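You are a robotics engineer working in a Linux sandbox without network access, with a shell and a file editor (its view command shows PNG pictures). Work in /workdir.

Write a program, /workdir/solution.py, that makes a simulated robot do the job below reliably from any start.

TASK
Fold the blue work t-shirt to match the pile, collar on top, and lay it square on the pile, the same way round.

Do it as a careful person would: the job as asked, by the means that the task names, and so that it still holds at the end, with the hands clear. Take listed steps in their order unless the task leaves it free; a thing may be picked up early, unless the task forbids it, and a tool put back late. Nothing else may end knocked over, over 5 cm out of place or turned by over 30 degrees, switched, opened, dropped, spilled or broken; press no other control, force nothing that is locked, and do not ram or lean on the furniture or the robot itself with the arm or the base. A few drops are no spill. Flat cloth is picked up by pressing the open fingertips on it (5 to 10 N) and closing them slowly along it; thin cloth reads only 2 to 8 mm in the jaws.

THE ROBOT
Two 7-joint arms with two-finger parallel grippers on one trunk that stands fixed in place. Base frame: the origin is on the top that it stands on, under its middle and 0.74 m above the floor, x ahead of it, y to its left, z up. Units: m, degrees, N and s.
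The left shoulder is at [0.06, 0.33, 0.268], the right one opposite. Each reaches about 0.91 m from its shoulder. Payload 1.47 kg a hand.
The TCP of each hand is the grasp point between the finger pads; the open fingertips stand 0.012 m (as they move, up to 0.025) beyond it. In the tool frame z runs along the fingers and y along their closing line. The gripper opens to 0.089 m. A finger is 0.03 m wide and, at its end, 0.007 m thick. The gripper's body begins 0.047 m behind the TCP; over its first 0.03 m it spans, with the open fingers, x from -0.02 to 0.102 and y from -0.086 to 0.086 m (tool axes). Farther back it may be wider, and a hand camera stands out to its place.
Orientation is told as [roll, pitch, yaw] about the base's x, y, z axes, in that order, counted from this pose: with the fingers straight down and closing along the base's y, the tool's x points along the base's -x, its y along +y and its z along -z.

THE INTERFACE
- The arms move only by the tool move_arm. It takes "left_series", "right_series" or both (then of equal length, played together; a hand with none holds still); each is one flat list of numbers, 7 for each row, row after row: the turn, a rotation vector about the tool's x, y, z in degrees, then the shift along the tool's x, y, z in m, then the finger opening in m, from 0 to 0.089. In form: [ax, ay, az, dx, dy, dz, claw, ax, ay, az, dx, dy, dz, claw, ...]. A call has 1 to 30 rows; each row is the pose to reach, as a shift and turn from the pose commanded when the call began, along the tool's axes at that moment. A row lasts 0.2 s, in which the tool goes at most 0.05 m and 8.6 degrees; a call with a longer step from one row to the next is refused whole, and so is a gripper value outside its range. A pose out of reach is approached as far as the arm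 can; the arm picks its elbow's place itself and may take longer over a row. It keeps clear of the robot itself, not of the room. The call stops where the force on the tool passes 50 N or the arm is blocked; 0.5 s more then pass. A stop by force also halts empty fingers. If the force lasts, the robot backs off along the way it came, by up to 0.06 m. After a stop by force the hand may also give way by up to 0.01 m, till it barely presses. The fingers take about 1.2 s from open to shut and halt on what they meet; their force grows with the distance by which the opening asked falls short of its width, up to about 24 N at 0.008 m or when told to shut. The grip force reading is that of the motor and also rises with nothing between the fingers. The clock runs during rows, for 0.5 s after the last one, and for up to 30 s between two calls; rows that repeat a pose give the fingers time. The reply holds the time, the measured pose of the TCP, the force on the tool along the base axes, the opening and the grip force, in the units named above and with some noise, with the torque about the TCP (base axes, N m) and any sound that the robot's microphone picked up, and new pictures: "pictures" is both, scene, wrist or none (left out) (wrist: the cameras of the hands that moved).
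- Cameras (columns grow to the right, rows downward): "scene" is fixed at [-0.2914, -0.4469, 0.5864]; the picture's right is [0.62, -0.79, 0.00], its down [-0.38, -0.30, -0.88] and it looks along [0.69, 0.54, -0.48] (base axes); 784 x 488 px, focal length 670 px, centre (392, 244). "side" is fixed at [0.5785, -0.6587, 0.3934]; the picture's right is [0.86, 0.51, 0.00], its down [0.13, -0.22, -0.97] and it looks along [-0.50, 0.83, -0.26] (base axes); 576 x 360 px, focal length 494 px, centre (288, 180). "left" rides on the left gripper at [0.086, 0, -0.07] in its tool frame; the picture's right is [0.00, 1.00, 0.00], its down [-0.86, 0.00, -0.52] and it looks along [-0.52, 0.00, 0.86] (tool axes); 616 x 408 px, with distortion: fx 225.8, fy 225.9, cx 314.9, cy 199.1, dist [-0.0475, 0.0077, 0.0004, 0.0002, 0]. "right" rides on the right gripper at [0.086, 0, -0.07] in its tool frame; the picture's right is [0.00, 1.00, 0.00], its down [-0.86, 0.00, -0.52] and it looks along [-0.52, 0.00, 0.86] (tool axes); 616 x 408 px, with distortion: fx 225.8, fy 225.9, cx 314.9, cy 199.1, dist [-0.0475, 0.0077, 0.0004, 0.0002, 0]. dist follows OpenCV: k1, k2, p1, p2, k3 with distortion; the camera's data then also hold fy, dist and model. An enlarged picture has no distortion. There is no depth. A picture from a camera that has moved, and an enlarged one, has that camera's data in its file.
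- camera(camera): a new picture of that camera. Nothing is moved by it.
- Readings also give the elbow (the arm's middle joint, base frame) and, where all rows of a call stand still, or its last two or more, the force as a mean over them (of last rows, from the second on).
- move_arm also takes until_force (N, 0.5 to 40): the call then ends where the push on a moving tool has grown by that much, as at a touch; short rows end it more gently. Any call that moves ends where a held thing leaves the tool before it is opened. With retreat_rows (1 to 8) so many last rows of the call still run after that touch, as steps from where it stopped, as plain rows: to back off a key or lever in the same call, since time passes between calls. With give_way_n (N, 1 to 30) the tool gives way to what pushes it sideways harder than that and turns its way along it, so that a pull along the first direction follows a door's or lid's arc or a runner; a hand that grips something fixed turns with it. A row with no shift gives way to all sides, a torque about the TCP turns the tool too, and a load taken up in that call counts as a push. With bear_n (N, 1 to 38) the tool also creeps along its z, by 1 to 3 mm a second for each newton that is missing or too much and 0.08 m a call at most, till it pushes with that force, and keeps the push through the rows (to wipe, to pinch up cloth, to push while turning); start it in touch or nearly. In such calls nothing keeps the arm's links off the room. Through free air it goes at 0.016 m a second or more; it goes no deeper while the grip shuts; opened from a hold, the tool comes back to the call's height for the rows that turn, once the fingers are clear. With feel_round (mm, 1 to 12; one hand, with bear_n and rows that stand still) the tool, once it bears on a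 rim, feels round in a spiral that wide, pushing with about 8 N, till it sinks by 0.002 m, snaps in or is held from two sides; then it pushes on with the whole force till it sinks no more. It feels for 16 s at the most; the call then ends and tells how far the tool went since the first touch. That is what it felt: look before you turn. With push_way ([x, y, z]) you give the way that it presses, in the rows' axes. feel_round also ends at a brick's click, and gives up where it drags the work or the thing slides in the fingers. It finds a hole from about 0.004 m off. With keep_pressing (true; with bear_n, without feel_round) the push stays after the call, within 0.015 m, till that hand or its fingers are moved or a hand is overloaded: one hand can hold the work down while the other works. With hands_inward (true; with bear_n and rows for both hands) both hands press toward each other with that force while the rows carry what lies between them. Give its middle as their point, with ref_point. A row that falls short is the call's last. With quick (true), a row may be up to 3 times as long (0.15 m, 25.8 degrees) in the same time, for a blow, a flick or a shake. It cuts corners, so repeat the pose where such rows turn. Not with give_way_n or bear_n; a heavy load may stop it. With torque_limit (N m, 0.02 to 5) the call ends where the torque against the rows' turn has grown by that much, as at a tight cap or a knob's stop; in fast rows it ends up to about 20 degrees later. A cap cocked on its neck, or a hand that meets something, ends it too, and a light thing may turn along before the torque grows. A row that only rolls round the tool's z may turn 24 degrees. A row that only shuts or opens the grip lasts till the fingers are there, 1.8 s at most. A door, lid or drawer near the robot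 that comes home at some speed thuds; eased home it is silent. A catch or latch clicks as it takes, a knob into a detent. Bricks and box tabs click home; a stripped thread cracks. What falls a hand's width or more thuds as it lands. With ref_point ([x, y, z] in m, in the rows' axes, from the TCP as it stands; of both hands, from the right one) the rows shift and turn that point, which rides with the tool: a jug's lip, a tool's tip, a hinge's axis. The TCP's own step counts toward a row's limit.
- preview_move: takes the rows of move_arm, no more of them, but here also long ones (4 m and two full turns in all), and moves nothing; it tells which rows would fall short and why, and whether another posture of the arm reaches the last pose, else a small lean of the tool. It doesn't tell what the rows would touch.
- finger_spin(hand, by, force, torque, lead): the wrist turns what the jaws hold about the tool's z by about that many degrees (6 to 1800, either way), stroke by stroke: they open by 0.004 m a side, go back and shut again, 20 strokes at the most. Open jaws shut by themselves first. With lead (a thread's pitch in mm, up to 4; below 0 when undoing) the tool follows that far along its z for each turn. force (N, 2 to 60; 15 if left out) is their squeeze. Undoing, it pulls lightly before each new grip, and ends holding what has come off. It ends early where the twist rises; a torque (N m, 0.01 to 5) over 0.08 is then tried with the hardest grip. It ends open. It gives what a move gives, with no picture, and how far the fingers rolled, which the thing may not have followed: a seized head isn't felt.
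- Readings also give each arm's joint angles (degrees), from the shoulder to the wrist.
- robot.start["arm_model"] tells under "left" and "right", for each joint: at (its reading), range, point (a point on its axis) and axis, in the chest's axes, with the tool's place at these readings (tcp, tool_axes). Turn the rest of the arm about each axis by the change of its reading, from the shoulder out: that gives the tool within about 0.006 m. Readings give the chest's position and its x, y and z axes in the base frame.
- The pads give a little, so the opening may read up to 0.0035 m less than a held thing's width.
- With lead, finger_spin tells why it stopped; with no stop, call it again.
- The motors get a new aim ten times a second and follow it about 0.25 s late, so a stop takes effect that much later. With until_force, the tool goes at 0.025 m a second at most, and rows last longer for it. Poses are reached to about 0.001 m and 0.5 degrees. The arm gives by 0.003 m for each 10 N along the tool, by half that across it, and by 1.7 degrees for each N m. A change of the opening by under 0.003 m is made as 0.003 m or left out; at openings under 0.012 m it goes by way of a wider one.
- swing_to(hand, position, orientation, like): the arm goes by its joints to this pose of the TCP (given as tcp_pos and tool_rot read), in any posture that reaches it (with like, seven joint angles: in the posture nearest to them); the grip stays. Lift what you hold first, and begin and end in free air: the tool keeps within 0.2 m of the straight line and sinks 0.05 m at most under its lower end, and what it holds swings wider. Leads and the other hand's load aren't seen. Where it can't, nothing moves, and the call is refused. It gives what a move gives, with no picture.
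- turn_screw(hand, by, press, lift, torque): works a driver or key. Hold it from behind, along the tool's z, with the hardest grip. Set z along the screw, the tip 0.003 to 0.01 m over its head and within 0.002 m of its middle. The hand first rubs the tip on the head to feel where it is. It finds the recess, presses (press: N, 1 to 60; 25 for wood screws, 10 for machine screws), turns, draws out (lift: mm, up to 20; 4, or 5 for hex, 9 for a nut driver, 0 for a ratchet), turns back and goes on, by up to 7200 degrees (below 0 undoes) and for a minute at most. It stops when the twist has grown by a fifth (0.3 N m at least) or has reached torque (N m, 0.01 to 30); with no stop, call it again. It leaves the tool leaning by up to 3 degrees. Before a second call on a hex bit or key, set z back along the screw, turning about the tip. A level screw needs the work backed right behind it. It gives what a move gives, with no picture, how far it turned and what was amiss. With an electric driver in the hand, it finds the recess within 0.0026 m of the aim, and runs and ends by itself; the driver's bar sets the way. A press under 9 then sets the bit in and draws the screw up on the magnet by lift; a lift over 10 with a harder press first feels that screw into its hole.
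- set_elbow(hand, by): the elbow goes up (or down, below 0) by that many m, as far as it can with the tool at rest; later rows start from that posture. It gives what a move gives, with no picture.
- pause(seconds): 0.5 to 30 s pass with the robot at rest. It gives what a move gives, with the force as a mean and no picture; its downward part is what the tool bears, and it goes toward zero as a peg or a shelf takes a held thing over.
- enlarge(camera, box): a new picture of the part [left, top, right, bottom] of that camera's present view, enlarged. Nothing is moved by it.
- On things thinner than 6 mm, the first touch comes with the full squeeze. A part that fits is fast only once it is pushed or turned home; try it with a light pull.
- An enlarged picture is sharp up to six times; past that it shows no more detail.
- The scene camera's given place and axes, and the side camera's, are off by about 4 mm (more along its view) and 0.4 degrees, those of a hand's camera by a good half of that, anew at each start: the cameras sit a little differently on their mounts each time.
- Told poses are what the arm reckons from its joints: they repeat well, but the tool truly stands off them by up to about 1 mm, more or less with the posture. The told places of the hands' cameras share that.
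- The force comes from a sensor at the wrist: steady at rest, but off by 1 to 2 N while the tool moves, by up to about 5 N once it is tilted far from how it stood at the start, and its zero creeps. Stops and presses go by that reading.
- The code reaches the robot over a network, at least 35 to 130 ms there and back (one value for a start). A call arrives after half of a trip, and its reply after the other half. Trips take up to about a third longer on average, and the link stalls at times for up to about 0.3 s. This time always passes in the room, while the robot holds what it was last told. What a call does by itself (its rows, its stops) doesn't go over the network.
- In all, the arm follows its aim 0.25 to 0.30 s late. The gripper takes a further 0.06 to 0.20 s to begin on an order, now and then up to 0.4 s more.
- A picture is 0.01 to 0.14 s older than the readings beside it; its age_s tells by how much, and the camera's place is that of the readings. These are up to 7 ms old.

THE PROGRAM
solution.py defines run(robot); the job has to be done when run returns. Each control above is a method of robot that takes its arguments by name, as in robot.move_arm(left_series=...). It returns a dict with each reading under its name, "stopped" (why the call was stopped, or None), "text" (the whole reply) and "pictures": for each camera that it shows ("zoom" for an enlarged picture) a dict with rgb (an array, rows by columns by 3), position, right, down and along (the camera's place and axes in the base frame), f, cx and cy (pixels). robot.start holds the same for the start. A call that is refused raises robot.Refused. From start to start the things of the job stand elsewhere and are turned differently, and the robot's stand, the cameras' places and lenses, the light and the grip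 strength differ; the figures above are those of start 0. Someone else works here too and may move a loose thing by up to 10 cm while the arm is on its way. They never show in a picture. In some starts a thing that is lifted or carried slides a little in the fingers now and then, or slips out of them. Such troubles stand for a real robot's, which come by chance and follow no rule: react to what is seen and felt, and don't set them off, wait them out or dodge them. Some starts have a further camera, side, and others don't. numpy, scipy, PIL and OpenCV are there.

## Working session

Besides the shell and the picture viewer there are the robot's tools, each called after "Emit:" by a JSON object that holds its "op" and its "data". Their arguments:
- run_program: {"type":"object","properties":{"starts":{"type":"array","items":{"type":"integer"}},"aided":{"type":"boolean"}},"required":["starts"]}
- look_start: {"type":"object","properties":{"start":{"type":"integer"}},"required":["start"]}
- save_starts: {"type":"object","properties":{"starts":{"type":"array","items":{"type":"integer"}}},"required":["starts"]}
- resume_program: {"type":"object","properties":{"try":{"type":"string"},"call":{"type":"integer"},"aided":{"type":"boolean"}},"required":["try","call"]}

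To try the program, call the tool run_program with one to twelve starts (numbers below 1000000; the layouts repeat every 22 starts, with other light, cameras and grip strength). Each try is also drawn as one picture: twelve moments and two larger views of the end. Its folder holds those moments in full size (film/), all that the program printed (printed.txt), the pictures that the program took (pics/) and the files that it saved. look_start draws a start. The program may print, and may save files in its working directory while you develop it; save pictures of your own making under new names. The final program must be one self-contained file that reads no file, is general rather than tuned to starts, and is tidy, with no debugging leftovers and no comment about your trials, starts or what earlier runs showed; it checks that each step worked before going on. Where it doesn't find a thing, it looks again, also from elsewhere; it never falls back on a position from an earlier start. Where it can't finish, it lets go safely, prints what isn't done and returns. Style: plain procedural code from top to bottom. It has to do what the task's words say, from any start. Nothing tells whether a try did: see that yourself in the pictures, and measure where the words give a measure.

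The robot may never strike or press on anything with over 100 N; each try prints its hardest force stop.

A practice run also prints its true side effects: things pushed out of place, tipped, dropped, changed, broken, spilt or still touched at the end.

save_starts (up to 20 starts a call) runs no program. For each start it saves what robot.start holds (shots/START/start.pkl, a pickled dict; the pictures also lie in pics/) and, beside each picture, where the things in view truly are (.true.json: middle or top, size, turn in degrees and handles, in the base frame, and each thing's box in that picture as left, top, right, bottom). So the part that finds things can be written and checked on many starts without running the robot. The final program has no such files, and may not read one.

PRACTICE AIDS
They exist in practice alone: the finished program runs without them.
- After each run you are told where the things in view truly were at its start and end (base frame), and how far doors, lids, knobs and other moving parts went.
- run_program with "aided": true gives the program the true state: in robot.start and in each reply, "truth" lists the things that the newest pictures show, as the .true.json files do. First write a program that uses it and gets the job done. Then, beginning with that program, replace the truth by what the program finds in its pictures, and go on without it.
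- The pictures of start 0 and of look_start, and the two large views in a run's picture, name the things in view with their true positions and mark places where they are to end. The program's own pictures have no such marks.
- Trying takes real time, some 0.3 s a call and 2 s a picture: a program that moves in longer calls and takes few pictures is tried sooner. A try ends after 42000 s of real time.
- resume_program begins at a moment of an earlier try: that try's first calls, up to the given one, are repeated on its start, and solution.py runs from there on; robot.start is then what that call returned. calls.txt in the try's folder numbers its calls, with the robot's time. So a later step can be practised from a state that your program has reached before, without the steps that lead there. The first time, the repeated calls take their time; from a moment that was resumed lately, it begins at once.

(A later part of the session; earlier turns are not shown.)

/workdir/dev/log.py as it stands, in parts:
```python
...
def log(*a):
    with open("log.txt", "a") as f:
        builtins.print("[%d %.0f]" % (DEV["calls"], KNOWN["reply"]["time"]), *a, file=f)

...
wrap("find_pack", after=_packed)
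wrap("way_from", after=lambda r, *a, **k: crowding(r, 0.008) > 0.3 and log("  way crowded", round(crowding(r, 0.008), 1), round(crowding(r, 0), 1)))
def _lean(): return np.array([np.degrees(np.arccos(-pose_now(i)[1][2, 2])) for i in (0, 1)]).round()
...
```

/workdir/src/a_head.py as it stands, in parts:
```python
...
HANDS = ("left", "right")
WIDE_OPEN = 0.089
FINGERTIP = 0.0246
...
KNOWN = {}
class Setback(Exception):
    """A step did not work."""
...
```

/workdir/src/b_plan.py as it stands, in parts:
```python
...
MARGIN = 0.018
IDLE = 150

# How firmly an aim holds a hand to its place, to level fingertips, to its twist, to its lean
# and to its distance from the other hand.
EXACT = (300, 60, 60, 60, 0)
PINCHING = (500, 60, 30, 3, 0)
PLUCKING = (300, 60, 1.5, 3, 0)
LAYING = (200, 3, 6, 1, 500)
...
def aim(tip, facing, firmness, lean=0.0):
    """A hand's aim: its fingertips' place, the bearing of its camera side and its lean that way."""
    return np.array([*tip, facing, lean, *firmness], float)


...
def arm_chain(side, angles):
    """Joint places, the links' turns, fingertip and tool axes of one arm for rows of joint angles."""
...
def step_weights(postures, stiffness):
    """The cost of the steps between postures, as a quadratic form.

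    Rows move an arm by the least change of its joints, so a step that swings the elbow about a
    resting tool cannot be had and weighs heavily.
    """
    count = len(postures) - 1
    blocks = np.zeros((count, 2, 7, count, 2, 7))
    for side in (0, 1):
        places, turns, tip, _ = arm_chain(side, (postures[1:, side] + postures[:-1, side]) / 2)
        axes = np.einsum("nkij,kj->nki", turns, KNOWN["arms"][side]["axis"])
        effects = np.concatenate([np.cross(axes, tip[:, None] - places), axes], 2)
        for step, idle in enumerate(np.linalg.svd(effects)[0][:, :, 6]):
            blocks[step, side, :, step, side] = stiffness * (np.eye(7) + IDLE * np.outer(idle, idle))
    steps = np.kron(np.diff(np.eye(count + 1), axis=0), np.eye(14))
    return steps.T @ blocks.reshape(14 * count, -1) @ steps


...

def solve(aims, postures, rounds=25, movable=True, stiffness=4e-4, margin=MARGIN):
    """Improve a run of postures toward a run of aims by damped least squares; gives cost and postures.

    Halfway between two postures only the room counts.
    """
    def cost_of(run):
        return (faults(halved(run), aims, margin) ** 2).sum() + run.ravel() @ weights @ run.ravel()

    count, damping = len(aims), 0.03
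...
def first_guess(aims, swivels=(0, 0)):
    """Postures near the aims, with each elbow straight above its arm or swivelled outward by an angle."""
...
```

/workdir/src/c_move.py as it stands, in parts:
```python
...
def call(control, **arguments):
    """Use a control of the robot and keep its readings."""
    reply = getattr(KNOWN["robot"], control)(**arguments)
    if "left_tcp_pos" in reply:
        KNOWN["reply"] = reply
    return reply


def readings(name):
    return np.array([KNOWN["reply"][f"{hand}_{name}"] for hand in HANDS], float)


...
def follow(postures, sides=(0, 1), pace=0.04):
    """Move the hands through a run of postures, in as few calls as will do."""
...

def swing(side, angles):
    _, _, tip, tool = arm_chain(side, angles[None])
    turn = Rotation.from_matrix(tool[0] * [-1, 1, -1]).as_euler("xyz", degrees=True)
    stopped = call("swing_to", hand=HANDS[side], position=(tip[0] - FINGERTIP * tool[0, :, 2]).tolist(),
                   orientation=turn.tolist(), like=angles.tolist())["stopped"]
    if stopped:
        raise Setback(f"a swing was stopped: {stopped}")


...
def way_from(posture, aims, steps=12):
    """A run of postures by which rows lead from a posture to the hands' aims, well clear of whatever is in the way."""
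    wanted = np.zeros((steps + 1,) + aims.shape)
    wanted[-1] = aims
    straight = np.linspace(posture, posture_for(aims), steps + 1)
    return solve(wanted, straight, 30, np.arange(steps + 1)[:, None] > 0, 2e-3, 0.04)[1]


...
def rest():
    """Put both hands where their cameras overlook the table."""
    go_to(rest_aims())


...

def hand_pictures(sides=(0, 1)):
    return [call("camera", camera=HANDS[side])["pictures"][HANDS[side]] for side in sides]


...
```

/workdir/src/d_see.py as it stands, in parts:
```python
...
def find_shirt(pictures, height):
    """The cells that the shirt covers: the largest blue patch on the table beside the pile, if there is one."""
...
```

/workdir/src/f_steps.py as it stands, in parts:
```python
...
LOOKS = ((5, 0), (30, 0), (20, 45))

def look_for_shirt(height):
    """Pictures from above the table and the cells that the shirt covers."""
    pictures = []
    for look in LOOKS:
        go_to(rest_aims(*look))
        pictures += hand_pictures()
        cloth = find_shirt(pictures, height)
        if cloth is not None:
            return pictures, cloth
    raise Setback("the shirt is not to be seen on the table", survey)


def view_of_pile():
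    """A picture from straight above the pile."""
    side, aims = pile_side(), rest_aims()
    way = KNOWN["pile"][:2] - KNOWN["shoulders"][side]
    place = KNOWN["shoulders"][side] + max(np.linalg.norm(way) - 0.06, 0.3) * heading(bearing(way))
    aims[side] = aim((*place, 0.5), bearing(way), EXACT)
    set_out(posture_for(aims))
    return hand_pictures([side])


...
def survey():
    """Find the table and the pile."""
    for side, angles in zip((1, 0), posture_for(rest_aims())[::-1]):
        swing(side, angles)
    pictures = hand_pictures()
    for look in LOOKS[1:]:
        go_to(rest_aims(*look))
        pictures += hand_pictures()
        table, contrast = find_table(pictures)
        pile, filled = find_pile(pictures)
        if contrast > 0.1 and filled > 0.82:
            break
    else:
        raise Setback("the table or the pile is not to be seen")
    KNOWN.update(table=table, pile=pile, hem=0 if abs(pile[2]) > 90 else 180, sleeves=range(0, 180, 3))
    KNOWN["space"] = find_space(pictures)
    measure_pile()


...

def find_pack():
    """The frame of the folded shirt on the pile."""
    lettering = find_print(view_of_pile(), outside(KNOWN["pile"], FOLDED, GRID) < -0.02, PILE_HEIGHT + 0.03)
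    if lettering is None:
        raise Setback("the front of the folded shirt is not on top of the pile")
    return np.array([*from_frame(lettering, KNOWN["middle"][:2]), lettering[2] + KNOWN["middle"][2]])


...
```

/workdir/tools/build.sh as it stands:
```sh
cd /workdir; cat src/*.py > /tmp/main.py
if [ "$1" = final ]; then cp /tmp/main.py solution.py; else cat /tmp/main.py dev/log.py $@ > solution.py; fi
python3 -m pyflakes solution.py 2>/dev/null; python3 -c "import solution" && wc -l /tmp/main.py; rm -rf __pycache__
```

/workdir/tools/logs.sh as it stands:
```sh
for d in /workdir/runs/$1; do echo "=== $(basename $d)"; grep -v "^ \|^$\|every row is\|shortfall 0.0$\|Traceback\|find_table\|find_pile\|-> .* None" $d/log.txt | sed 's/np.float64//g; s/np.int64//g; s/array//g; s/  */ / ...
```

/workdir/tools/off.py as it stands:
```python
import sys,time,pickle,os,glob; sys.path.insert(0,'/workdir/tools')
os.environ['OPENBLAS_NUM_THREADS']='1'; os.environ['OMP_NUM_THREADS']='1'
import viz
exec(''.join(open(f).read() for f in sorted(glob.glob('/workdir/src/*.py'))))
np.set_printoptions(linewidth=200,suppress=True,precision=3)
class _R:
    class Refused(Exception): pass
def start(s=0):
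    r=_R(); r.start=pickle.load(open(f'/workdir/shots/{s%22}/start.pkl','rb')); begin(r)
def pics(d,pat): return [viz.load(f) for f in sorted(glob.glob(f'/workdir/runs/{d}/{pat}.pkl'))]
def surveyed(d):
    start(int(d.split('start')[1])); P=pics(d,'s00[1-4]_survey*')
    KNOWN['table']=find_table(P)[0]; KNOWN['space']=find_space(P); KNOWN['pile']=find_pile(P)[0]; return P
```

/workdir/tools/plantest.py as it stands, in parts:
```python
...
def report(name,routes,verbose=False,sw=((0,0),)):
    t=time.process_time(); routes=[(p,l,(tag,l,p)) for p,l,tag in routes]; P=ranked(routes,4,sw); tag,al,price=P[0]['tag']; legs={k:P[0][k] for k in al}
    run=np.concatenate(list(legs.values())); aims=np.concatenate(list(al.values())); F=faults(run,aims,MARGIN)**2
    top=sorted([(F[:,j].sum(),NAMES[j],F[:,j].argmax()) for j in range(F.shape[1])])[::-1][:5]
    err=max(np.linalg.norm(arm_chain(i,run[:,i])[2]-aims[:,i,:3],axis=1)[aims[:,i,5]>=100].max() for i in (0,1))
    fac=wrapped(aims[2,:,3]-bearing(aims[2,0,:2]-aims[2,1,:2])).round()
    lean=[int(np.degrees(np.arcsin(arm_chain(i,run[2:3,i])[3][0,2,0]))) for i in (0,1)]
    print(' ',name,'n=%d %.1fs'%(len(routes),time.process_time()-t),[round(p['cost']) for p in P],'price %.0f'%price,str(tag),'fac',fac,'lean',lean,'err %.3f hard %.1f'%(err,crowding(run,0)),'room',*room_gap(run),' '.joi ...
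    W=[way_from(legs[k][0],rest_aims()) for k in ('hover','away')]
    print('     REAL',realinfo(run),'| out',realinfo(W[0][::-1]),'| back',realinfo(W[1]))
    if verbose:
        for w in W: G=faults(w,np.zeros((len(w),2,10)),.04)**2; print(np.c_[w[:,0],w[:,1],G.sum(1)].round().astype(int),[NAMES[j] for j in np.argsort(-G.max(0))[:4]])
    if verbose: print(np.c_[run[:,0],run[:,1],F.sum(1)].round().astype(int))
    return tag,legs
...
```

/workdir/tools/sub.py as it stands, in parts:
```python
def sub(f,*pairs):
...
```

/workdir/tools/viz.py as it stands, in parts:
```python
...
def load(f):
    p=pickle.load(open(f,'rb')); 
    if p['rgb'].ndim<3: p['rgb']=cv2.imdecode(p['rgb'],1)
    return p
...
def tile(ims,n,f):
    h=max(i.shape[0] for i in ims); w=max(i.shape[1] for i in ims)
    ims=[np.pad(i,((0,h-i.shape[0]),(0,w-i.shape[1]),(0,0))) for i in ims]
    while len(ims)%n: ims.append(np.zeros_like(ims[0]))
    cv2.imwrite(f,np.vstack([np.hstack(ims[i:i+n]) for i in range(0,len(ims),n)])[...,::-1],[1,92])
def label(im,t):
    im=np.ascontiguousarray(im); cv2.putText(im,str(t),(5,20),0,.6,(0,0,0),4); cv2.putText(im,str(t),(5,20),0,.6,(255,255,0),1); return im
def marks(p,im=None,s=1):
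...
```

```bash
cd /workdir && cat > /tmp/e.py <<'E'
exec(open('tools/sub.py').read())
sub('b_plan.py',"stiffness * (np.eye(7) + IDLE * np.outer(idle, idle))","stiffness[0] * np.eye(7) + stiffness[1] * np.outer(idle, idle)","IDLE = 150\n","","stiffness=4e-4,","stiffness=(4e-4, 0.06),")
sub('c_move.py',("def swing(","def hand_pictures"),'''def swing(posture):
    """Swing the arms, one after the other, to a posture in free air."""
    for side in (1, 0):
        if np.abs(readings("joint angles") - posture)[side].max() < 4:
            continue
        _, _, tip, tool = arm_chain(side, posture[None, side])
        turn = Rotation.from_matrix(tool[0] * [-1, 1, -1]).as_euler("xyz", degrees=True)
        stopped = call("swing_to", hand=HANDS[side], position=(tip[0] - FINGERTIP * tool[0, :, 2]).tolist(),
                       orientation=turn.tolist(), like=posture[side].tolist())["stopped"]
        if stopped:
            raise Setback(f"a swing was stopped: {stopped}")


def rest_aims(lean=5.0, outward=0.0):
    """Aims high over the table, from where the hands' cameras overlook it."""
    return np.array([aim((0.365 + 0.003 * lean, 0.24 * sign, 0.525), outward * sign, EXACT, lean) for sign in (1, -1)])


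def posture_for(aims):
    aims = np.array([aims, aims])
    return solve(aims, first_guess(aims))[1][0]


def way_up(posture, steps=8):
    """A run of postures by which rows lead from a posture to the resting places, however the hands face there."""
    aims = np.zeros((steps + 1, 2, 10))
    aims[-1] = [aim(each[:3], 0, PASSING) for each in rest_aims()]
    straight = np.linspace(posture, posture_for(rest_aims()), steps + 1)
    straight[..., 6] = posture[:, 6]
    return solve(aims, straight, 30, np.arange(steps + 1)[:, None] > 0, (2e-3, 1.0), 0.04)[1]


def withdraw():
    """Take both hands, open, to their resting places, unless they are there."""
    KNOWN["jaws"][:] = WIDE_OPEN
    if np.linalg.norm(readings("tcp_pos") - rest_aims()[:, :3], axis=1).max() > 0.1:
        follow(way_up(readings("joint angles"))[1:])


def set_out(posture):
    """Go to a posture by way of the resting places, where elbows and wrists are swung to suit it."""
    withdraw()
    run = way_up(posture)[::-1]
    swing(run[0])
    follow(run[1:])


''')
sub('b_plan.py',"EXACT = (300, 60, 60, 60, 0)\n","EXACT = (300, 60, 60, 60, 0)\nPASSING = (300, 0, 0, 30, 0)\n")
sub('f_steps.py',("def look_for_shirt","def view_of_pile"),'''def overview(look):
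    withdraw()
    swing(posture_for(rest_aims(*look)))
    return hand_pictures()


def look_for_shirt(height):
    """Pictures from above the table and the cells that the shirt covers."""
    pictures = []
    for look in LOOKS:
        pictures += overview(look)
        cloth = find_shirt(pictures, height)
        if cloth is not None:
            return pictures, cloth
    raise Setback("the shirt is not to be seen on the table", survey)


''',
("    for side, angles in zip((1, 0)","        table, contrast"),'''    swing(posture_for(rest_aims()))
    pictures = hand_pictures()
    for look in LOOKS[1:]:
        pictures += overview(look)
''',"    find_pack()\n    rest()","    find_pack()\n    withdraw()")
sub('tools/plantest.py',"way_from(legs[k][0],rest_aims())","way_up(legs[k][0])")
sub('dev/log.py','"way_from"','"way_up"')
E
python3 /tmp/e.py; (python3 tools/plantest.py 1234 16,8,2 > /tmp/o1 2>&1 & python3 tools/plantest.py 1234 6,5,1 > /tmp/o2 2>&1; wait; cat /tmp/o1 /tmp/o2 | sed 's/  */ /g; s/\b0\././g' | grep -v 'P[1-4]\|strips' | cut -c1-220); bash tools/build.sh && python3 tools/fake.py 3 | grep -v ' at ' | cut -c1-200 | tail -22
```

```text
16 ('b', .528, -.394, 124)
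 REAL dq 3 hard .0 .272 .191 body .025 arms .225 | out dq 0 hard .0 .319 .188 body .048 arms .221 | back dq 0 hard .0 .368 .299 body .040 arms .166
 REAL dq 3 hard .0 .331 .289 body .052 arms .176 | out dq 0 hard .0 .356 .297 body .111 arms .146 | back dq 0 hard .0 .327 .297 body .124 arms .170
 REAL dq 2 hard .0 .339 .211 body .011 arms .066 | out dq 0 hard .0 .385 .211 body .109 arms .070 | back dq 0 hard .0 .309 .304 body .092 arms .271
 REAL dq 1 hard .0 .037 .291 body .078 arms .018 | out dq 0 hard .0 .366 .300 body .121 arms .018 | back dq 0 hard .0 .044 .313 body .143 arms .020
8 ('D', .35, -.26, 99)
 REAL dq 0 hard .0 .044 .137 body .057 arms .121 | out dq 0 hard .0 .048 .137 body .102 arms .121 | back dq 0 hard .0 .048 .139 body .130 arms .122
 REAL dq 2 hard .0 .083 .067 body .072 arms .187 | out dq 0 hard .0 .055 .177 body .175 arms .273 | back dq 0 hard .0 .056 .178 body .173 arms .315
 REAL dq 0 hard .0 .036 .106 body .092 arms .066 | out dq 0 hard .0 .048 .177 body .126 arms .040 | back dq 0 hard .0 .048 .177 body .174 arms .267
 REAL dq 1 hard .0 .036 .047 body .067 arms .017 | out dq 0 hard .0 .058 .049 body .109 arms .019 | back dq 0 hard .0 .048 .180 body .169 arms .022
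2 ('C', .234, .57, -94)
 REAL dq 0 hard .0 .275 .047 body .060 arms .235 | out dq 0 hard .0 .278 .174 body .074 arms .270 | back dq 0 hard .0 .320 .059 body .172 arms .179
 REAL dq 4 hard .0 .302 .138 body .018 arms .195 | out dq 0 hard .0 .302 .143 body .103 arms .223 | back dq 0 hard .0 .326 .142 body .046 arms .191
 REAL dq 2 hard .0 .260 .047 body .048 arms .066 | out dq 0 hard .0 .348 .106 body .084 arms .040 | back dq 0 hard .0 .263 .178 body .104 arms .270
 REAL dq 1 hard .0 .036 .178 body .058 arms .015 | out dq 0 hard .0 .350 .111 body .170 arms .018 | back dq 0 hard .0 .045 .112 body .086 arms .022
6 ('A', .192, -.576, 84)
 REAL dq 0 hard .0 .272 .038 body .021 arms .285 | out dq 0 hard .0 .272 .053 body .021 arms .351 | back dq 0 hard .0 .285 .038 body .058 arms .285
 REAL dq 7 hard .0 .311 .038 body .087 arms .222 | out dq 0 hard .0 .357 .170 body .165 arms .313 | back dq 0 hard .0 .355 .210 body .175 arms .311
 REAL dq 1 hard .0 .111 .073 body .035 arms .050 | out dq 0 hard .0 .321 .214 body .097 arms .040 | back dq 0 hard .0 .114 .073 body .075 arms .314
 REAL dq 8 hard 1.8 .036 .161 body .050 arms .018 | out dq 0 hard .0 .256 .170 body .147 arms .018 | back dq 0 hard .0 .042 .178 body .078 arms .073
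5 ('B', .547, -.457, 142)
 REAL dq 1 hard .0 .292 .219 body .015 arms .193 | out dq 0 hard .0 .405 .239 body .044 arms .140 | back dq 0 hard .0 .418 .219 body .095 arms .040
 REAL dq 3 hard .0 .368 .225 body .062 arms .194 | out dq 0 hard .0 .392 .232 body .119 arms .210 | back dq 0 hard .0 .312 .231 body .098 arms .228
 REAL dq 2 hard .0 .345 .203 body .015 arms .050 | out dq 1 hard .0 .409 .215 body .051 arms .035 | back dq 0 hard .0 .359 .233 body .025 arms .156
 REAL dq 5 hard .0 .041 .227 body .074 arms .015 | out dq 0 hard .0 .426 .228 body .123 arms .018 | back dq 1 hard .0 .081 .245 body .142 arms .067
1 ('B', .596, -.427, 127)
 REAL dq 6 hard .0 .304 .235 body .013 arms .170 | out dq 1 hard .0 .428 .237 body .022 arms .088 | back dq 3 hard .0 .395 .235 body .086 arms .089
 REAL dq 3 hard .0 .356 .183 body .062 arms .173 | out dq 0 hard .0 .377 .244 body .112 arms .211 | back dq 0 hard .0 .334 .244 body .117 arms .235
 REAL dq 1 hard .0 .333 .151 body .032 arms .067 | out dq 0 hard .0 .430 .151 body .109 arms .070 | back dq 0 hard .0 .340 .241 body .087 arms .233
 REAL dq 2 hard .0 .037 .239 body .093 arms .016 | out dq 0 hard .0 .411 .242 body .128 arms .018 | back dq 0 hard .0 .044 .251 body .137 arms .037
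1024 /tmp/main.py
[66 0]   shortfall 0.0
[70 0]  pinched [0.317 0.153 0.008] [0.198 0.231 0.008] [7. 7.]
[73 0]  taut 0.546 -> 0.596 lean [26. 16.] w [7. 7.] dF [0. 0.]
[81 0]    -> fold_sides None
[81 0] == lay_on_pile () wall 80
[86 0]   find_print [   0.436   -0.243 -175.338]
[89 0]   find_print None
[89 0] Traceback (most recent call last):
  File "/workdir/solution.py", line 1121, in run
    globals().get("experiment", _run)(robot)
    ~~~~~~~~~~~~~~~~~~~~~~~~~~~~~~~~~^^^^^^^
  File "/workdir/solution.py", line 1024, in run
    step()
    ~~~~^^
  File "/workdir/solution.py", line 1068, in g
    t = time.process_time(); r = f(*a, **k); DEV["dt"] = time.process_time() - t
                                 ~^^^^^^^^^
  File "/workdir/solution.py", line 968, in lay_on_pile
    raise Setback("the front of the folded shirt is not on top", open_hem)

[89 0] END wall 84
```

Emit:
{"op": "run_program", "data": {"starts": [50,46,60,27,22,29], "aided": true}}

```text
start 50: the program ran to its end; ended at 336 s after 126 calls; force stops 0; side effects: none; picture: runs/021_start50/film.png
truly, at the start (base frame, m): blue work t-shirt middle [0.207, -0.007, 0.019], its own corners (two of the hem, then the upper outer ends) [[0.198, -0.244, 0.002], [0.221, 0.219, 0.001], [0.162, 0.295, 0.017], [0.202, -0.311, 0.015]], the middle of its top edge [0.122, 0.013, 0.03], 30% lying open
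truly, at the end (base frame, m): blue work t-shirt middle [0.204, -0.596, 0.074], its own corners (two of the hem, then the upper outer ends) [[0.055, -0.664, 0.061], [0.1, -0.509, 0.076], [0.11, -0.498, 0.064], [0.12, -0.606, 0.064]], the middle of its top edge [0.012, -0.591, 0.061], 30% lying open

start 46: the program ran to its end; ended at 140 s after 46 calls; force stops 0; side effects: work tee is still touched; picture: runs/021_start46/film.png
truly, at the start (base frame, m): blue work t-shirt middle [0.234, -0.008, 0.019], its own corners (two of the hem, then the upper outer ends) [[0.213, 0.228, 0.002], [0.253, -0.237, 0.002], [0.309, -0.301, 0.017], [0.197, 0.288, 0.016]], the middle of its top edge [0.345, -0.014, 0.011], 30% lying open
truly, at the end (base frame, m): blue work t-shirt middle [0.395, 0.015, 0.013], its own corners (two of the hem, then the upper outer ends) [[0.322, 0.284, 0.001], [0.085, -0.088, 0.002], [0.297, -0.28, 0.019], [0.597, 0.256, 0.023]], the middle of its top edge [0.52, -0.054, 0.002], 51% lying open; folded work t-shirt middle [0.235, 0.564, 0.029], turned -94.0 degrees; folded work t-shirt middle [0.24, 0.566, 0.009], turned -97.0 degrees; folded work t-shirt middle [0.225, 0.575, 0.049], turned -95.0 degrees

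start 60: the program ran to its end; ended at 263 s after 82 calls; force stops 0; side effects: none; picture: runs/021_start60/film.png
truly, at the start (base frame, m): blue work t-shirt middle [0.152, -0.049, 0.02], its own corners (two of the hem, then the upper outer ends) [[0.238, -0.27, 0.002], [0.073, 0.162, 0.002], [-0.023, 0.212, 0.017], [0.254, -0.347, 0.016]], the middle of its top edge [0.134, -0.036, 0.041], 28% lying open; folded work t-shirt middle [0.528, -0.394, 0.049], turned 124.0 degrees; folded work t-shirt middle [0.514, -0.391, 0.029], turned 125.0 degrees; folded work t-shirt middle [0.515, -0.401, 0.009], turned 123.0 degrees
truly, at the end (base frame, m): blue work t-shirt middle [0.331, -0.045, 0.01], its own corners (two of the hem, then the upper outer ends) [[0.583, -0.067, 0.002], [0.312, 0.265, -0.008], [0.108, 0.084, 0.001], [0.431, -0.24, 0.009]], the middle of its top edge [0.189, -0.218, 0.002], 53% lying open; folded work t-shirt middle [0.528, -0.394, 0.049], turned 124.0 degrees; folded work t-shirt middle [0.514, -0.391, 0.029], turned 125.0 degrees; folded work t-shirt middle [0.515, -0.401, 0.009], turned 123.0 degrees

start 27: the program ran to its end; ended at 329 s after 126 calls; force stops 0; side effects: none; picture: runs/021_start27/film.png
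truly, at the start (base frame, m): blue work t-shirt middle [0.28, 0.023, 0.019], its own corners (two of the hem, then the upper outer ends) [[0.471, -0.121, 0.002], [0.089, 0.144, 0.002], [0.005, 0.136, 0.01], [0.536, -0.15, 0.01]], the middle of its top edge [0.206, -0.06, 0.002], 31% lying open; folded work t-shirt middle [0.547, -0.457, 0.049], turned 142.0 degrees
truly, at the end (base frame, m): blue work t-shirt middle [0.563, -0.444, 0.072], its own corners (two of the hem, then the upper outer ends) [[0.613, -0.646, 0.017], [0.434, -0.5, 0.068], [0.484, -0.485, 0.077], [0.537, -0.528, 0.066]], the middle of its top edge [0.446, -0.583, 0.061], 31% lying open

start 22: the program ran to its end; ended at 364 s after 133 calls; force stops 0; side effects: none; picture: runs/021_start22/film.png
truly, at the start (base frame, m): blue work t-shirt middle [0.246, -0.046, 0.019], its own corners (two of the hem, then the upper outer ends) [[0.33, -0.265, 0.002], [0.164, 0.165, 0.001], [0.09, 0.211, 0.021], [0.361, -0.33, 0.013]], the middle of its top edge [0.156, -0.067, 0.015], 30% lying open
truly, at the end (base frame, m): blue work t-shirt middle [0.101, -0.598, 0.088], its own corners (two of the hem, then the upper outer ends) [[0.049, -0.735, 0.018], [0.082, -0.542, 0.061], [0.076, -0.566, 0.062], [0.085, -0.649, 0.064]], the middle of its top edge [-0.011, -0.596, 0.002], 18% lying open

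start 29: the program ran to its end; ended at 345 s after 129 calls; force stops 0; side effects: none; picture: runs/021_start29/film.png
truly, at the start (base frame, m): blue work t-shirt middle [0.222, 0.047, 0.019], its own corners (two of the hem, then the upper outer ends) [[0.221, 0.281, 0.002], [0.236, -0.182, 0.002], [0.296, -0.239, 0.013], [0.207, 0.347, 0.017]], the middle of its top edge [0.305, 0.033, 0.038], 30% lying open
truly, at the end (base frame, m): blue work t-shirt middle [0.209, 0.596, 0.074], its own corners (two of the hem, then the upper outer ends) [[0.304, 0.739, 0.037], [0.323, 0.517, 0.062], [0.314, 0.56, 0.072], [0.307, 0.625, 0.066]], the middle of its top edge [0.409, 0.618, 0.061], 31% lying open
```

```bash
cd /workdir; bash tools/logs.sh '021*' '\] at |survey|far_ends|->.*None|hem_corners|  stop |pinched|emblem|find_print|==' | cut -c1-150; python3 tools/p4.py '021*' | grep -v z2; python3 tools/tops.py '021*' .003 'flat|sides|pile' 6; python3 tools/packs.py '021*' 440 2
```

```text
=== 021_start22
[17 37] plans 9 14.4s [24, 27, 27, 32] [ .418 -.124 180. ]
[28 80] taut .550 -> .631 lean [22. 28.] w [4.4 3.6] dF [.5 .4]
[38 94] plans 12 7.8s [38, 40, 42, 43] [.094 .002 . ]
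[49 137] taut .401 -> .445 lean [35. 36.] w [3.2 3.2] dF [2.1 1.9]
[64 160] find_neck (([ .091, .003, 178.88 ]), (.0024085057747154147))
[64 160] plans 32 14.6s [60, 60, 62, 62] [ .346 -.106 -90. ]
[75 221] stop stopped in row 13 (left hand): the force on the tool changed
[75 221] taut .546 -> .577 lean [ 6. 13.] w [4. 3.6] dF [2.1 2.6]
[93 258] plans 12 18.9s [49, 56, 64, 69, 71] 0
[97 289] !! preview_move left hand would fall short row 3, 4, 6 (row 3: the arm would meet the other arm; short by .009 m and 1.0 degrees; another pos
[97 289] shortfall .009
[102 305] !! preview_move left hand would fall short row 7, 13, 14, 15, 16, 17, 18, 19 (row 7: the arm would meet the other arm; short by .006 m and 1
[102 305] shortfall .006
[110 330] taut .165 -> .184 lean [50. 23.] w [6.8 6.4] dF [1.5 1.4]
[113 333] !! move_arm left hand out of reach, approached as far as the arm can row 9 (row 9: the arm would meet the other arm; short by .019 m and 4.0
[116 334] !! move_arm left hand out of reach, approached as far as the arm can row 1 (row 1: the arm would meet the other arm; short by .019 m and 1.0
[120 337] !! move_arm left hand out of reach, approached as far as the arm can row 1 (row 1: the arm would meet the other arm; short by .039 m and 3.0
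[120 337] way crowded 2.8 .2
[125 356] pack off [ .002 -.004] .5730463274736906
[133 364] END wall 2224
=== 021_start27
[17 32] plans 9 15.1s [25, 27, 27, 28] [ .43 .014 210. ]
[28 78] taut .549 -> .630 lean [ 5. 31.] w [4.1 3.5] dF [.4 .5]
[38 94] plans 8 7.8s [18, 23, 26, 26] [ .19 -.16 45. ]
[49 140] stop stopped in row 15 (left hand): the force on the tool changed
[49 140] taut .408 -> .443 lean [38. 28.] w [2.7 4.1] dF [2.1 2.1]
[64 161] find_neck (([ .183, -.2 , 228.584]), (.002145016905613161))
[64 161] plans 32 14.0s [111, 111, 129, 158] [ .286 -.004 130. ]
[75 220] stop stopped in row 16 (right hand): the force on the tool change
[75 220] taut .545 -> .588 lean [24. 4.] w [4.1 3.5] dF [2.3 2.9]
[93 253] plans 12 15.4s [48, 51, 64, 67, 72] 0
[104 298] taut .168 -> .187 lean [86. 20.] w [5.9 6.7] dF [.7 1. ]
[117 324] pack off [.001 .018] -.35749267805331897
[126 329] END wall 1984
=== 021_start29
[17 36] plans 18 22.8s [15, 15, 15, 17] [ .25 .122 -30. ]
[28 87] taut .551 -> .631 lean [17. 14.] w [4. 5.2] dF [.4 .3]
[38 101] plans 12 9.6s [19, 21, 23, 23] [ .556 .038 160. ]
[49 143] stop stopped in row 16 (left hand): the force on the tool changed
[49 143] taut .408 -> .444 lean [59. 43.] w [2.9 2.9] dF [1.9 2.2]
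[64 162] find_neck (([ .614, .077, -13.398]), (.0028981541346803506))
[64 162] plans 32 17.1s [55, 55, 56, 57] [ .406 .068 -90. ]
[75 221] stop stopped in row 16 (left hand): the force on the tool changed
[75 221] taut .545 -> .586 lean [4. 4.] w [4. 4.] dF [1.9 2.2]
[93 254] plans 12 20.6s [40, 41, 43, 45, 60] 2
[104 306] stop stopped in row 16 (left hand): the force on the tool changed
[104 306] taut .164 -> .182 lean [12. 83.] w [7.5 5.2] dF [2.5 2.7]
[120 339] pack off [.01 .013] 8.862223941627093
[129 345] END wall 1988
=== 021_start46
[17 37] plans 18 21.0s [17, 17, 17, 17] [ .244 .104 -30. ]
[28 90] taut .552 -> .631 lean [18. 6.] w [3.8 4.8] dF [.7 .4]
[38 105] plans 12 9.4s [20, 22, 24, 26] [ .55 .026 160. ]
<run_path>.Setback: the right hand does not hold the cloth
[46 140] END wall 994
=== 021_start50
[17 36] plans 9 14.0s [24, 24, 31, 31] [ .424 .104 180. ]
[28 81] taut .549 -> .630 lean [29. 30.] w [4.3 4. ] dF [.3 1. ]
[38 95] plans 12 8.3s [37, 40, 40, 43] [.094 .002 . ]
[49 140] taut .402 -> .446 lean [35. 36.] w [4. 2.6] dF [1. 1.1]
[64 162] find_neck (([ .123, -.043, 187.276]), (.00418803184979725))
[64 162] plans 32 16.1s [56, 56, 58, 58] [ .346 -.1 -90. ]
[75 219] stop stopped in row 11 (right hand): the force on the tool change
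[75 219] taut .545 -> .572 lean [ 6. 12.] w [4. 3.6] dF [2. 2.5]
[93 253] plans 12 17.2s [20, 25, 34, 38, 42] 0
[104 300] taut .166 -> .185 lean [44. 5.] w [6.3 6.9] dF [1.6 1.9]
[117 330] pack off [.005 .009] .37569033115696016
[126 336] END wall 1942
=== 021_start60
[17 33] plans 9 14.6s [47, 55, 56, 58] [ .394 .092 225. ]
[28 82] taut .552 -> .631 lean [19. 41.] w [4.8 2.8] dF [.2 .4]
[33 89] way crowded .7 .0
[38 100] plans 4 6.9s [31, 35, 36, 41] [ .142 -.16 40. ]
[49 142] taut .401 -> .444 lean [36. 28.] w [2.4 4.1] dF [1.7 1.6]
[64 165] find_neck (([ .088, -.096, 203.686]), (.005738819551450013))
[64 165] plans 24 15.1s [101, 102, 102, 102] [ .316 .038 125. ]
[68 208] !! preview_move left hand would fall short row 14, 15 (row 14: the arm would meet the robot's body; short by .072 m and 11.0 degrees; another
[68 208] shortfall .072
[72 226] !! preview_move left hand would fall short row 14, 15 (row 14: the arm would meet the robot's body; short by .072 m and 13.0 degrees; another
[72 226] shortfall .072
[77 244] !! preview_move left hand would fall short row 14, 15 (row 14: the arm would meet the robot's body; short by .077 m and 12.0 degrees; another
[77 244] shortfall .077
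[82 263] !! preview_move left hand would fall short row 14, 15 (row 14: the arm would meet the robot's body; short by .073 m and 11.0 degrees; another
[82 263] shortfall .073
<run_path>.Setback: the arms do not reach
[82 263] END wall 1314
runs/021_start22 pile [  0.187  -0.591 178.   ] measured off [-0.  0.] -0.6
   z41_scene      N [253   6  88] C [219  10 275] hem [215 113 112] [196 -22 156]
   z31_scene      N [197  15  13] C [104  16 175] hem [132 158  26] [106 -41  61]
   square_up_righ N [198  12   2] C [86 10 88] hem [133 149  18] [107 -45  61]
   corners [   7 -119] [ 188 -119] [177 152] [ 28 161] top 0.174
runs/021_start27 pile [  0.547  -0.457 232.   ] measured off [-0.    -0.011] -0.3
   z40_scene      N [201  15  88] C [158  13 272] hem [151 162 128] [175 -39 117]
   square_up_righ N [161  -2  61] C [-20   5  72] hem [108 168  17] [103 -63  68]
   corners [-165  136] [-171 -140] [ 144 -137] [118 181] top 0.113
runs/021_start29 pile [0.224 0.579 2.   ] measured off [-0.003  0.001] -0.5
   z41_scene      N [209  22  82] C [187  25 276] hem [176 155 136] [162 -35 132]
   square_up_left N [186  33  61] C [-14  18  74] hem [ 86 157  37] [ 97 -65  62]
   corners [-177  137] [-148 -142] [ 160 -118] [148 150] top 0.107
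runs/021_start50 pile [  0.192  -0.576 174.   ] measured off [0.    0.004] 0.1
   z41_scene      N [255  23  84] C [215  17 271] hem [199  78 110] [228 -26 148]
   square_up_righ N [177  34  61] C [-14  19  74] hem [127 102  61] [ 98 -57  76]
   corners [-157 -124] [ 148 -100] [158 160] [-177  147] top 0.11
```

View /workdir/view/b.jpg

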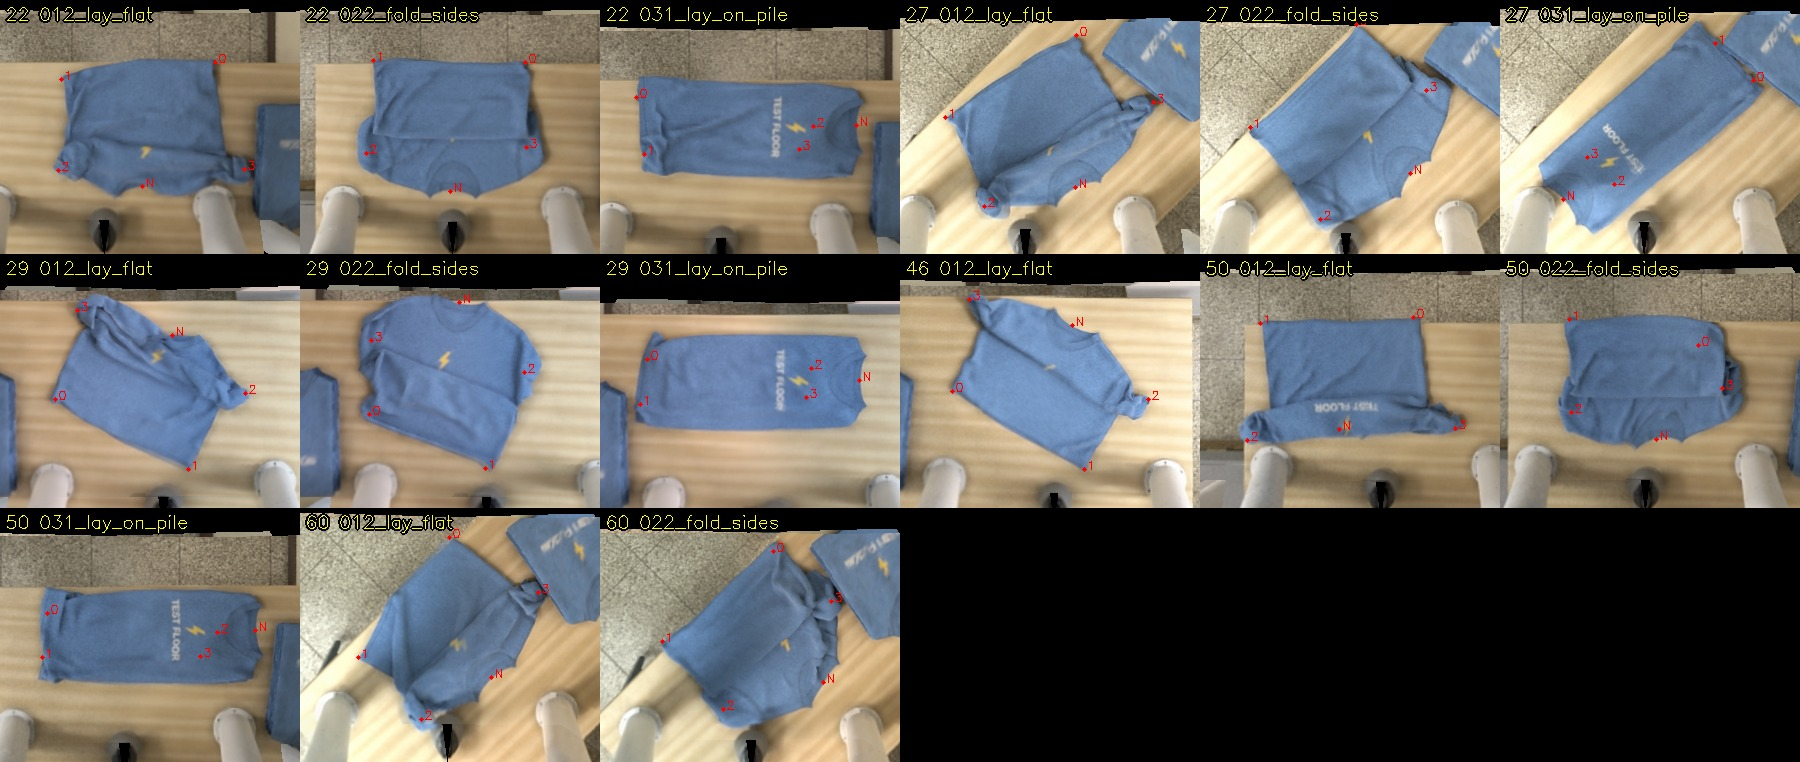

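View /workdir/view/a.jpg

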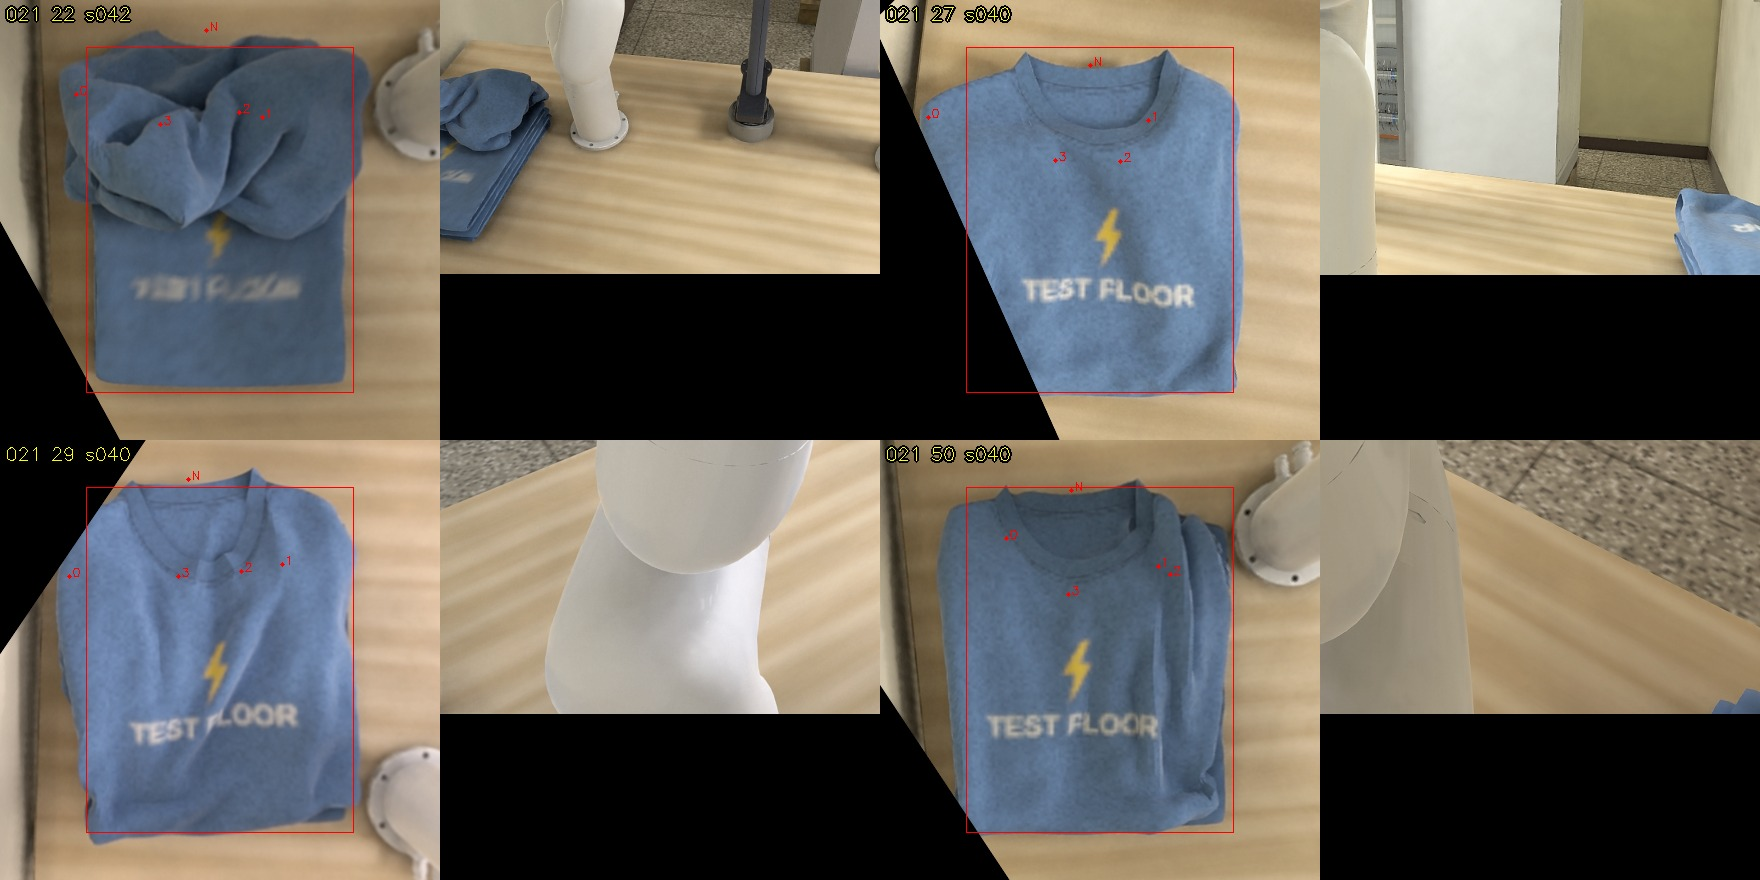

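```bash
cd /workdir
sed -n '/== lay_on_pile/,$p' runs/021_start22/log.txt | grep -v 'every row' | sed 's/  */ /g; s/\b0\././g' | cut -c1-420 | sed -n 7,30p; echo; sed -n '/== lay_flat/,/Traceb/p' runs/021_start46/log.txt | sed 's/  */ /g; s/\b0\././g' | cut -c1-200;  sed -n '/== lay_flat/,/== fold/p' runs/021_start60/log.txt | sed 's/  */ /g; s/\b0\././g' | cut -c1-200; grep 'would fall' runs/021_start60/log.txt | head -1; ls runs/021_start{22,29,50,27}/known*
```

```text
[93 258] plans 12 18.9s [49, 56, 64, 69, 71] 0
[96 289] at [ .255 -.053 .128] [ .434 -.057 .129] err [.002 .001] dq [8. 7.] w [88.8 88.8] F [1. 1.]
[97 289] !! preview_move left hand would fall short row 3, 4, 6 (row 3: the arm would meet the other arm; short by .009 m and 1.0 degrees; another posture of the arm reaches the last pose)
[97 289] shortfall .009
[98 294] at [.381 .24 .527] [ .382 -.241 .524] err [.002 .002] dq [3. 2.] w [88.8 88.8] F [1. 1.]
[101 305] at [ .255 -.052 .129] [ .434 -.059 .129] err [.002 .002] dq [4. 5.] w [88.8 88.8] F [. 1.]
[102 305] !! preview_move left hand would fall short row 7, 13, 14, 15, 16, 17, 18, 19 (row 7: the arm would meet the other arm; short by .006 m and 1.0 degrees; another posture of the arm reaches the last pose)
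[102 305] shortfall .006
[105 307] at [ .257 -.053 .008] [ .433 -.058 .008] err [.001 .001] dq [. 2.] w [70. 70.] F [1. 1.]
[106 316] pinched [ .258 -.053 .005] [ .433 -.059 .006] [7.2 6.8]
[107 318] at [ .258 -.049 .197] [ .431 -.057 .197] err [.003 .003] dq [2. 3.] w [6.8 6.8] F [. 1.]
[109 326] at [-.024 -.508 .413] [-.036 -.662 .416] err [.001 . ] dq [2. 3.] w [6.8 6.4] F [1. 2.]
[110 330] taut .165 -> .184 lean [50. 23.] w [6.8 6.4] dF [1.5 1.4]
[113 333] !! move_arm left hand out of reach, approached as far as the arm can row 9 (row 9: the arm would meet the other arm; short by .019 m and 4.0 degrees)
[113 333] at [ .101 -.506 .316] [ .101 -.68 .306] err [.078 .061] dq [31. 11.] w [6.8 6.4] F [2. 2.]
[116 334] !! move_arm left hand out of reach, approached as far as the arm can row 1 (row 1: the arm would meet the other arm; short by .019 m and 1.0 degrees)
[116 334] at [ .1 -.506 .316] [ .114 -.68 .295] err [.339 .306] dq [41. 32.] w [6.8 6.4] F [3. 2.]
[120 337] !! move_arm left hand out of reach, approached as far as the arm can row 1 (row 1: the arm would meet the other arm; short by .039 m and 3.0 degrees)
[120 337] at [ .101 -.506 .316] [ .146 -.682 .279] err [.277 .212] dq [32. 22.] w [34.8 34.4] F [. 2.]
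[120 337] -> lay_on_pile None
[120 337] == square_up () wall 2199
[120 337] way crowded 2.8 .2
[121 344] at [.381 .239 .527] [ .38 -.241 .525] err [.002 .001] dq [5. 2.] w [88.8 88.8] F [. 1.]
[124 356] at [.379 .241 .525] [ .19 -.599 .5 ] err [.001 .001] dq [1. 3.] w [88.8 88.8] F [. 1.]

[33 97] == lay_flat () wall 690
[34 102] at [.379 .239 .524] [ .381 -.241 .525] err [.002 .001] dq [1. .] w [88.3 89. ] F [1. .]
[38 105] emblem_shows False
[38 105] hem_corners [[ .091 -.086] [ .324 .305]]
[38 105] plans 12 9.4s [20, 22, 24, 26] [ .55 .026 160. ]
[41 125] at [.333 .271 .129] [ .123 -.074 .124] err [.002 .002] dq [2. 3.] w [88.3 89. ] F [1. 1.]
[42 125] !! preview_move every row is in reach 
[42 125] shortfall .0
[45 128] at [.331 .274 .008] [ .121 -.078 .008] err [.001 . ] dq [3. 4.] w [40.3 39.7] F [1. 1.]
[46 140] pinched [.332 .274 .004] [ .121 -.078 .004] [3.2 . ]
[46 140] Traceback (most recent call last):
[33 89] == lay_flat () wall 630
[33 89] way crowded .7 .0
[34 96] at [.379 .24 .526] [ .381 -.241 .526] err [.001 .002] dq [. 1.] w [88.8 88.8] F [. .]
[38 100] emblem_shows True
[38 100] hem_corners [[ .219 .259] [ .571 -.017]]
[38 100] plans 4 6.9s [31, 35, 36, 41] [ .142 -.16 40. ]
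[41 121] at [.224 .226 .126] [ .541 -.02 .131] err [.001 .002] dq [1. 1.] w [88.8 88.8] F [. .]
[42 121] !! preview_move every row is in reach 
[42 121] shortfall .0
[45 124] at [.222 .229 .009] [ .54 -.02 .007] err [.002 .001] dq [1. 1.] w [39.6 39.6] F [. .]
[46 132] pinched [.223 .228 .006] [ .541 -.018 .003] [2.4 4.1]
[47 134] at [.22 .214 .136] [ .535 -.045 .135] err [.003 .005] dq [1. 2.] w [2.4 4.1] F [. 1.]
[48 138] at [ .006 -.02 .699] [ .27 -.32 .699] err [.002 .003] dq [3. 2.] w [2.4 4.1] F [1. .]
[49 142] taut .401 -> .444 lean [36. 28.] w [2.4 4.1] dF [1.7 1.6]
[52 146] at [.216 .196 .347] [ .497 -.147 .351] err [.002 .001] dq [1. .] w [2.4 4.1] F [1. 1.]
[56 146] emblem_shows True
[57 151] at [.287 .251 .012] [ .566 -.088 .012] err [.001 . ] dq [. 1.] w [2.4 4.1] F [1. 1.]
[59 154] at [.289 .245 .107] [ .568 -.087 .111] err [.001 .001] dq [. .] w [35.1 34.9] F [. .]
[59 154] -> lay_flat None
[59 154] == fold_sides () wall 1195
[68 208]   !! preview_move left hand would fall short row 14, 15 (row 14: the arm would meet the robot's body; short by 0.072 m and 11.0 degrees; another posture of the arm reaches the last pose)
runs/021_start22/known_0.pk
runs/021_start22/known_12.pk
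runs/021_start22/known_120.pk
runs/021_start22/known_33.pk
runs/021_start22/known_59.pk
runs/021_start22/known_83.pk
runs/021_start27/known_0.pk
runs/021_start27/known_112.pk
runs/021_start27/known_12.pk
runs/021_start27/known_33.pk
runs/021_start27/known_59.pk
runs/021_start27/known_83.pk
runs/021_start29/known_0.pk
runs/021_start29/known_115.pk
runs/021_start29/known_12.pk
runs/021_start29/known_33.pk
runs/021_start29/known_59.pk
runs/021_start29/known_83.pk
runs/021_start50/known_0.pk
runs/021_start50/known_112.pk
runs/021_start50/known_12.pk
runs/021_start50/known_33.pk
runs/021_start50/known_59.pk
runs/021_start50/known_83.pk
```

```bash
cd /workdir && cat > /tmp/t.py <<'E'
exec(open('/workdir/tools/off.py').read())
ims=[]
for d,pat in (('021_start60','*flat_z*'),('021_start50','*flat_z*'),('021_start46','*flat_right.pkl')):
    for f in sorted(glob.glob(f'runs/{d}/{pat}')): p=viz.load(f); ims.append(viz.label(cv2.resize(viz.marks(p),(500,312)),f[13:-4]))
viz.tile(ims,3,'view/a.jpg')
E
python3 /tmp/t.py
```

```text
(no output)
```

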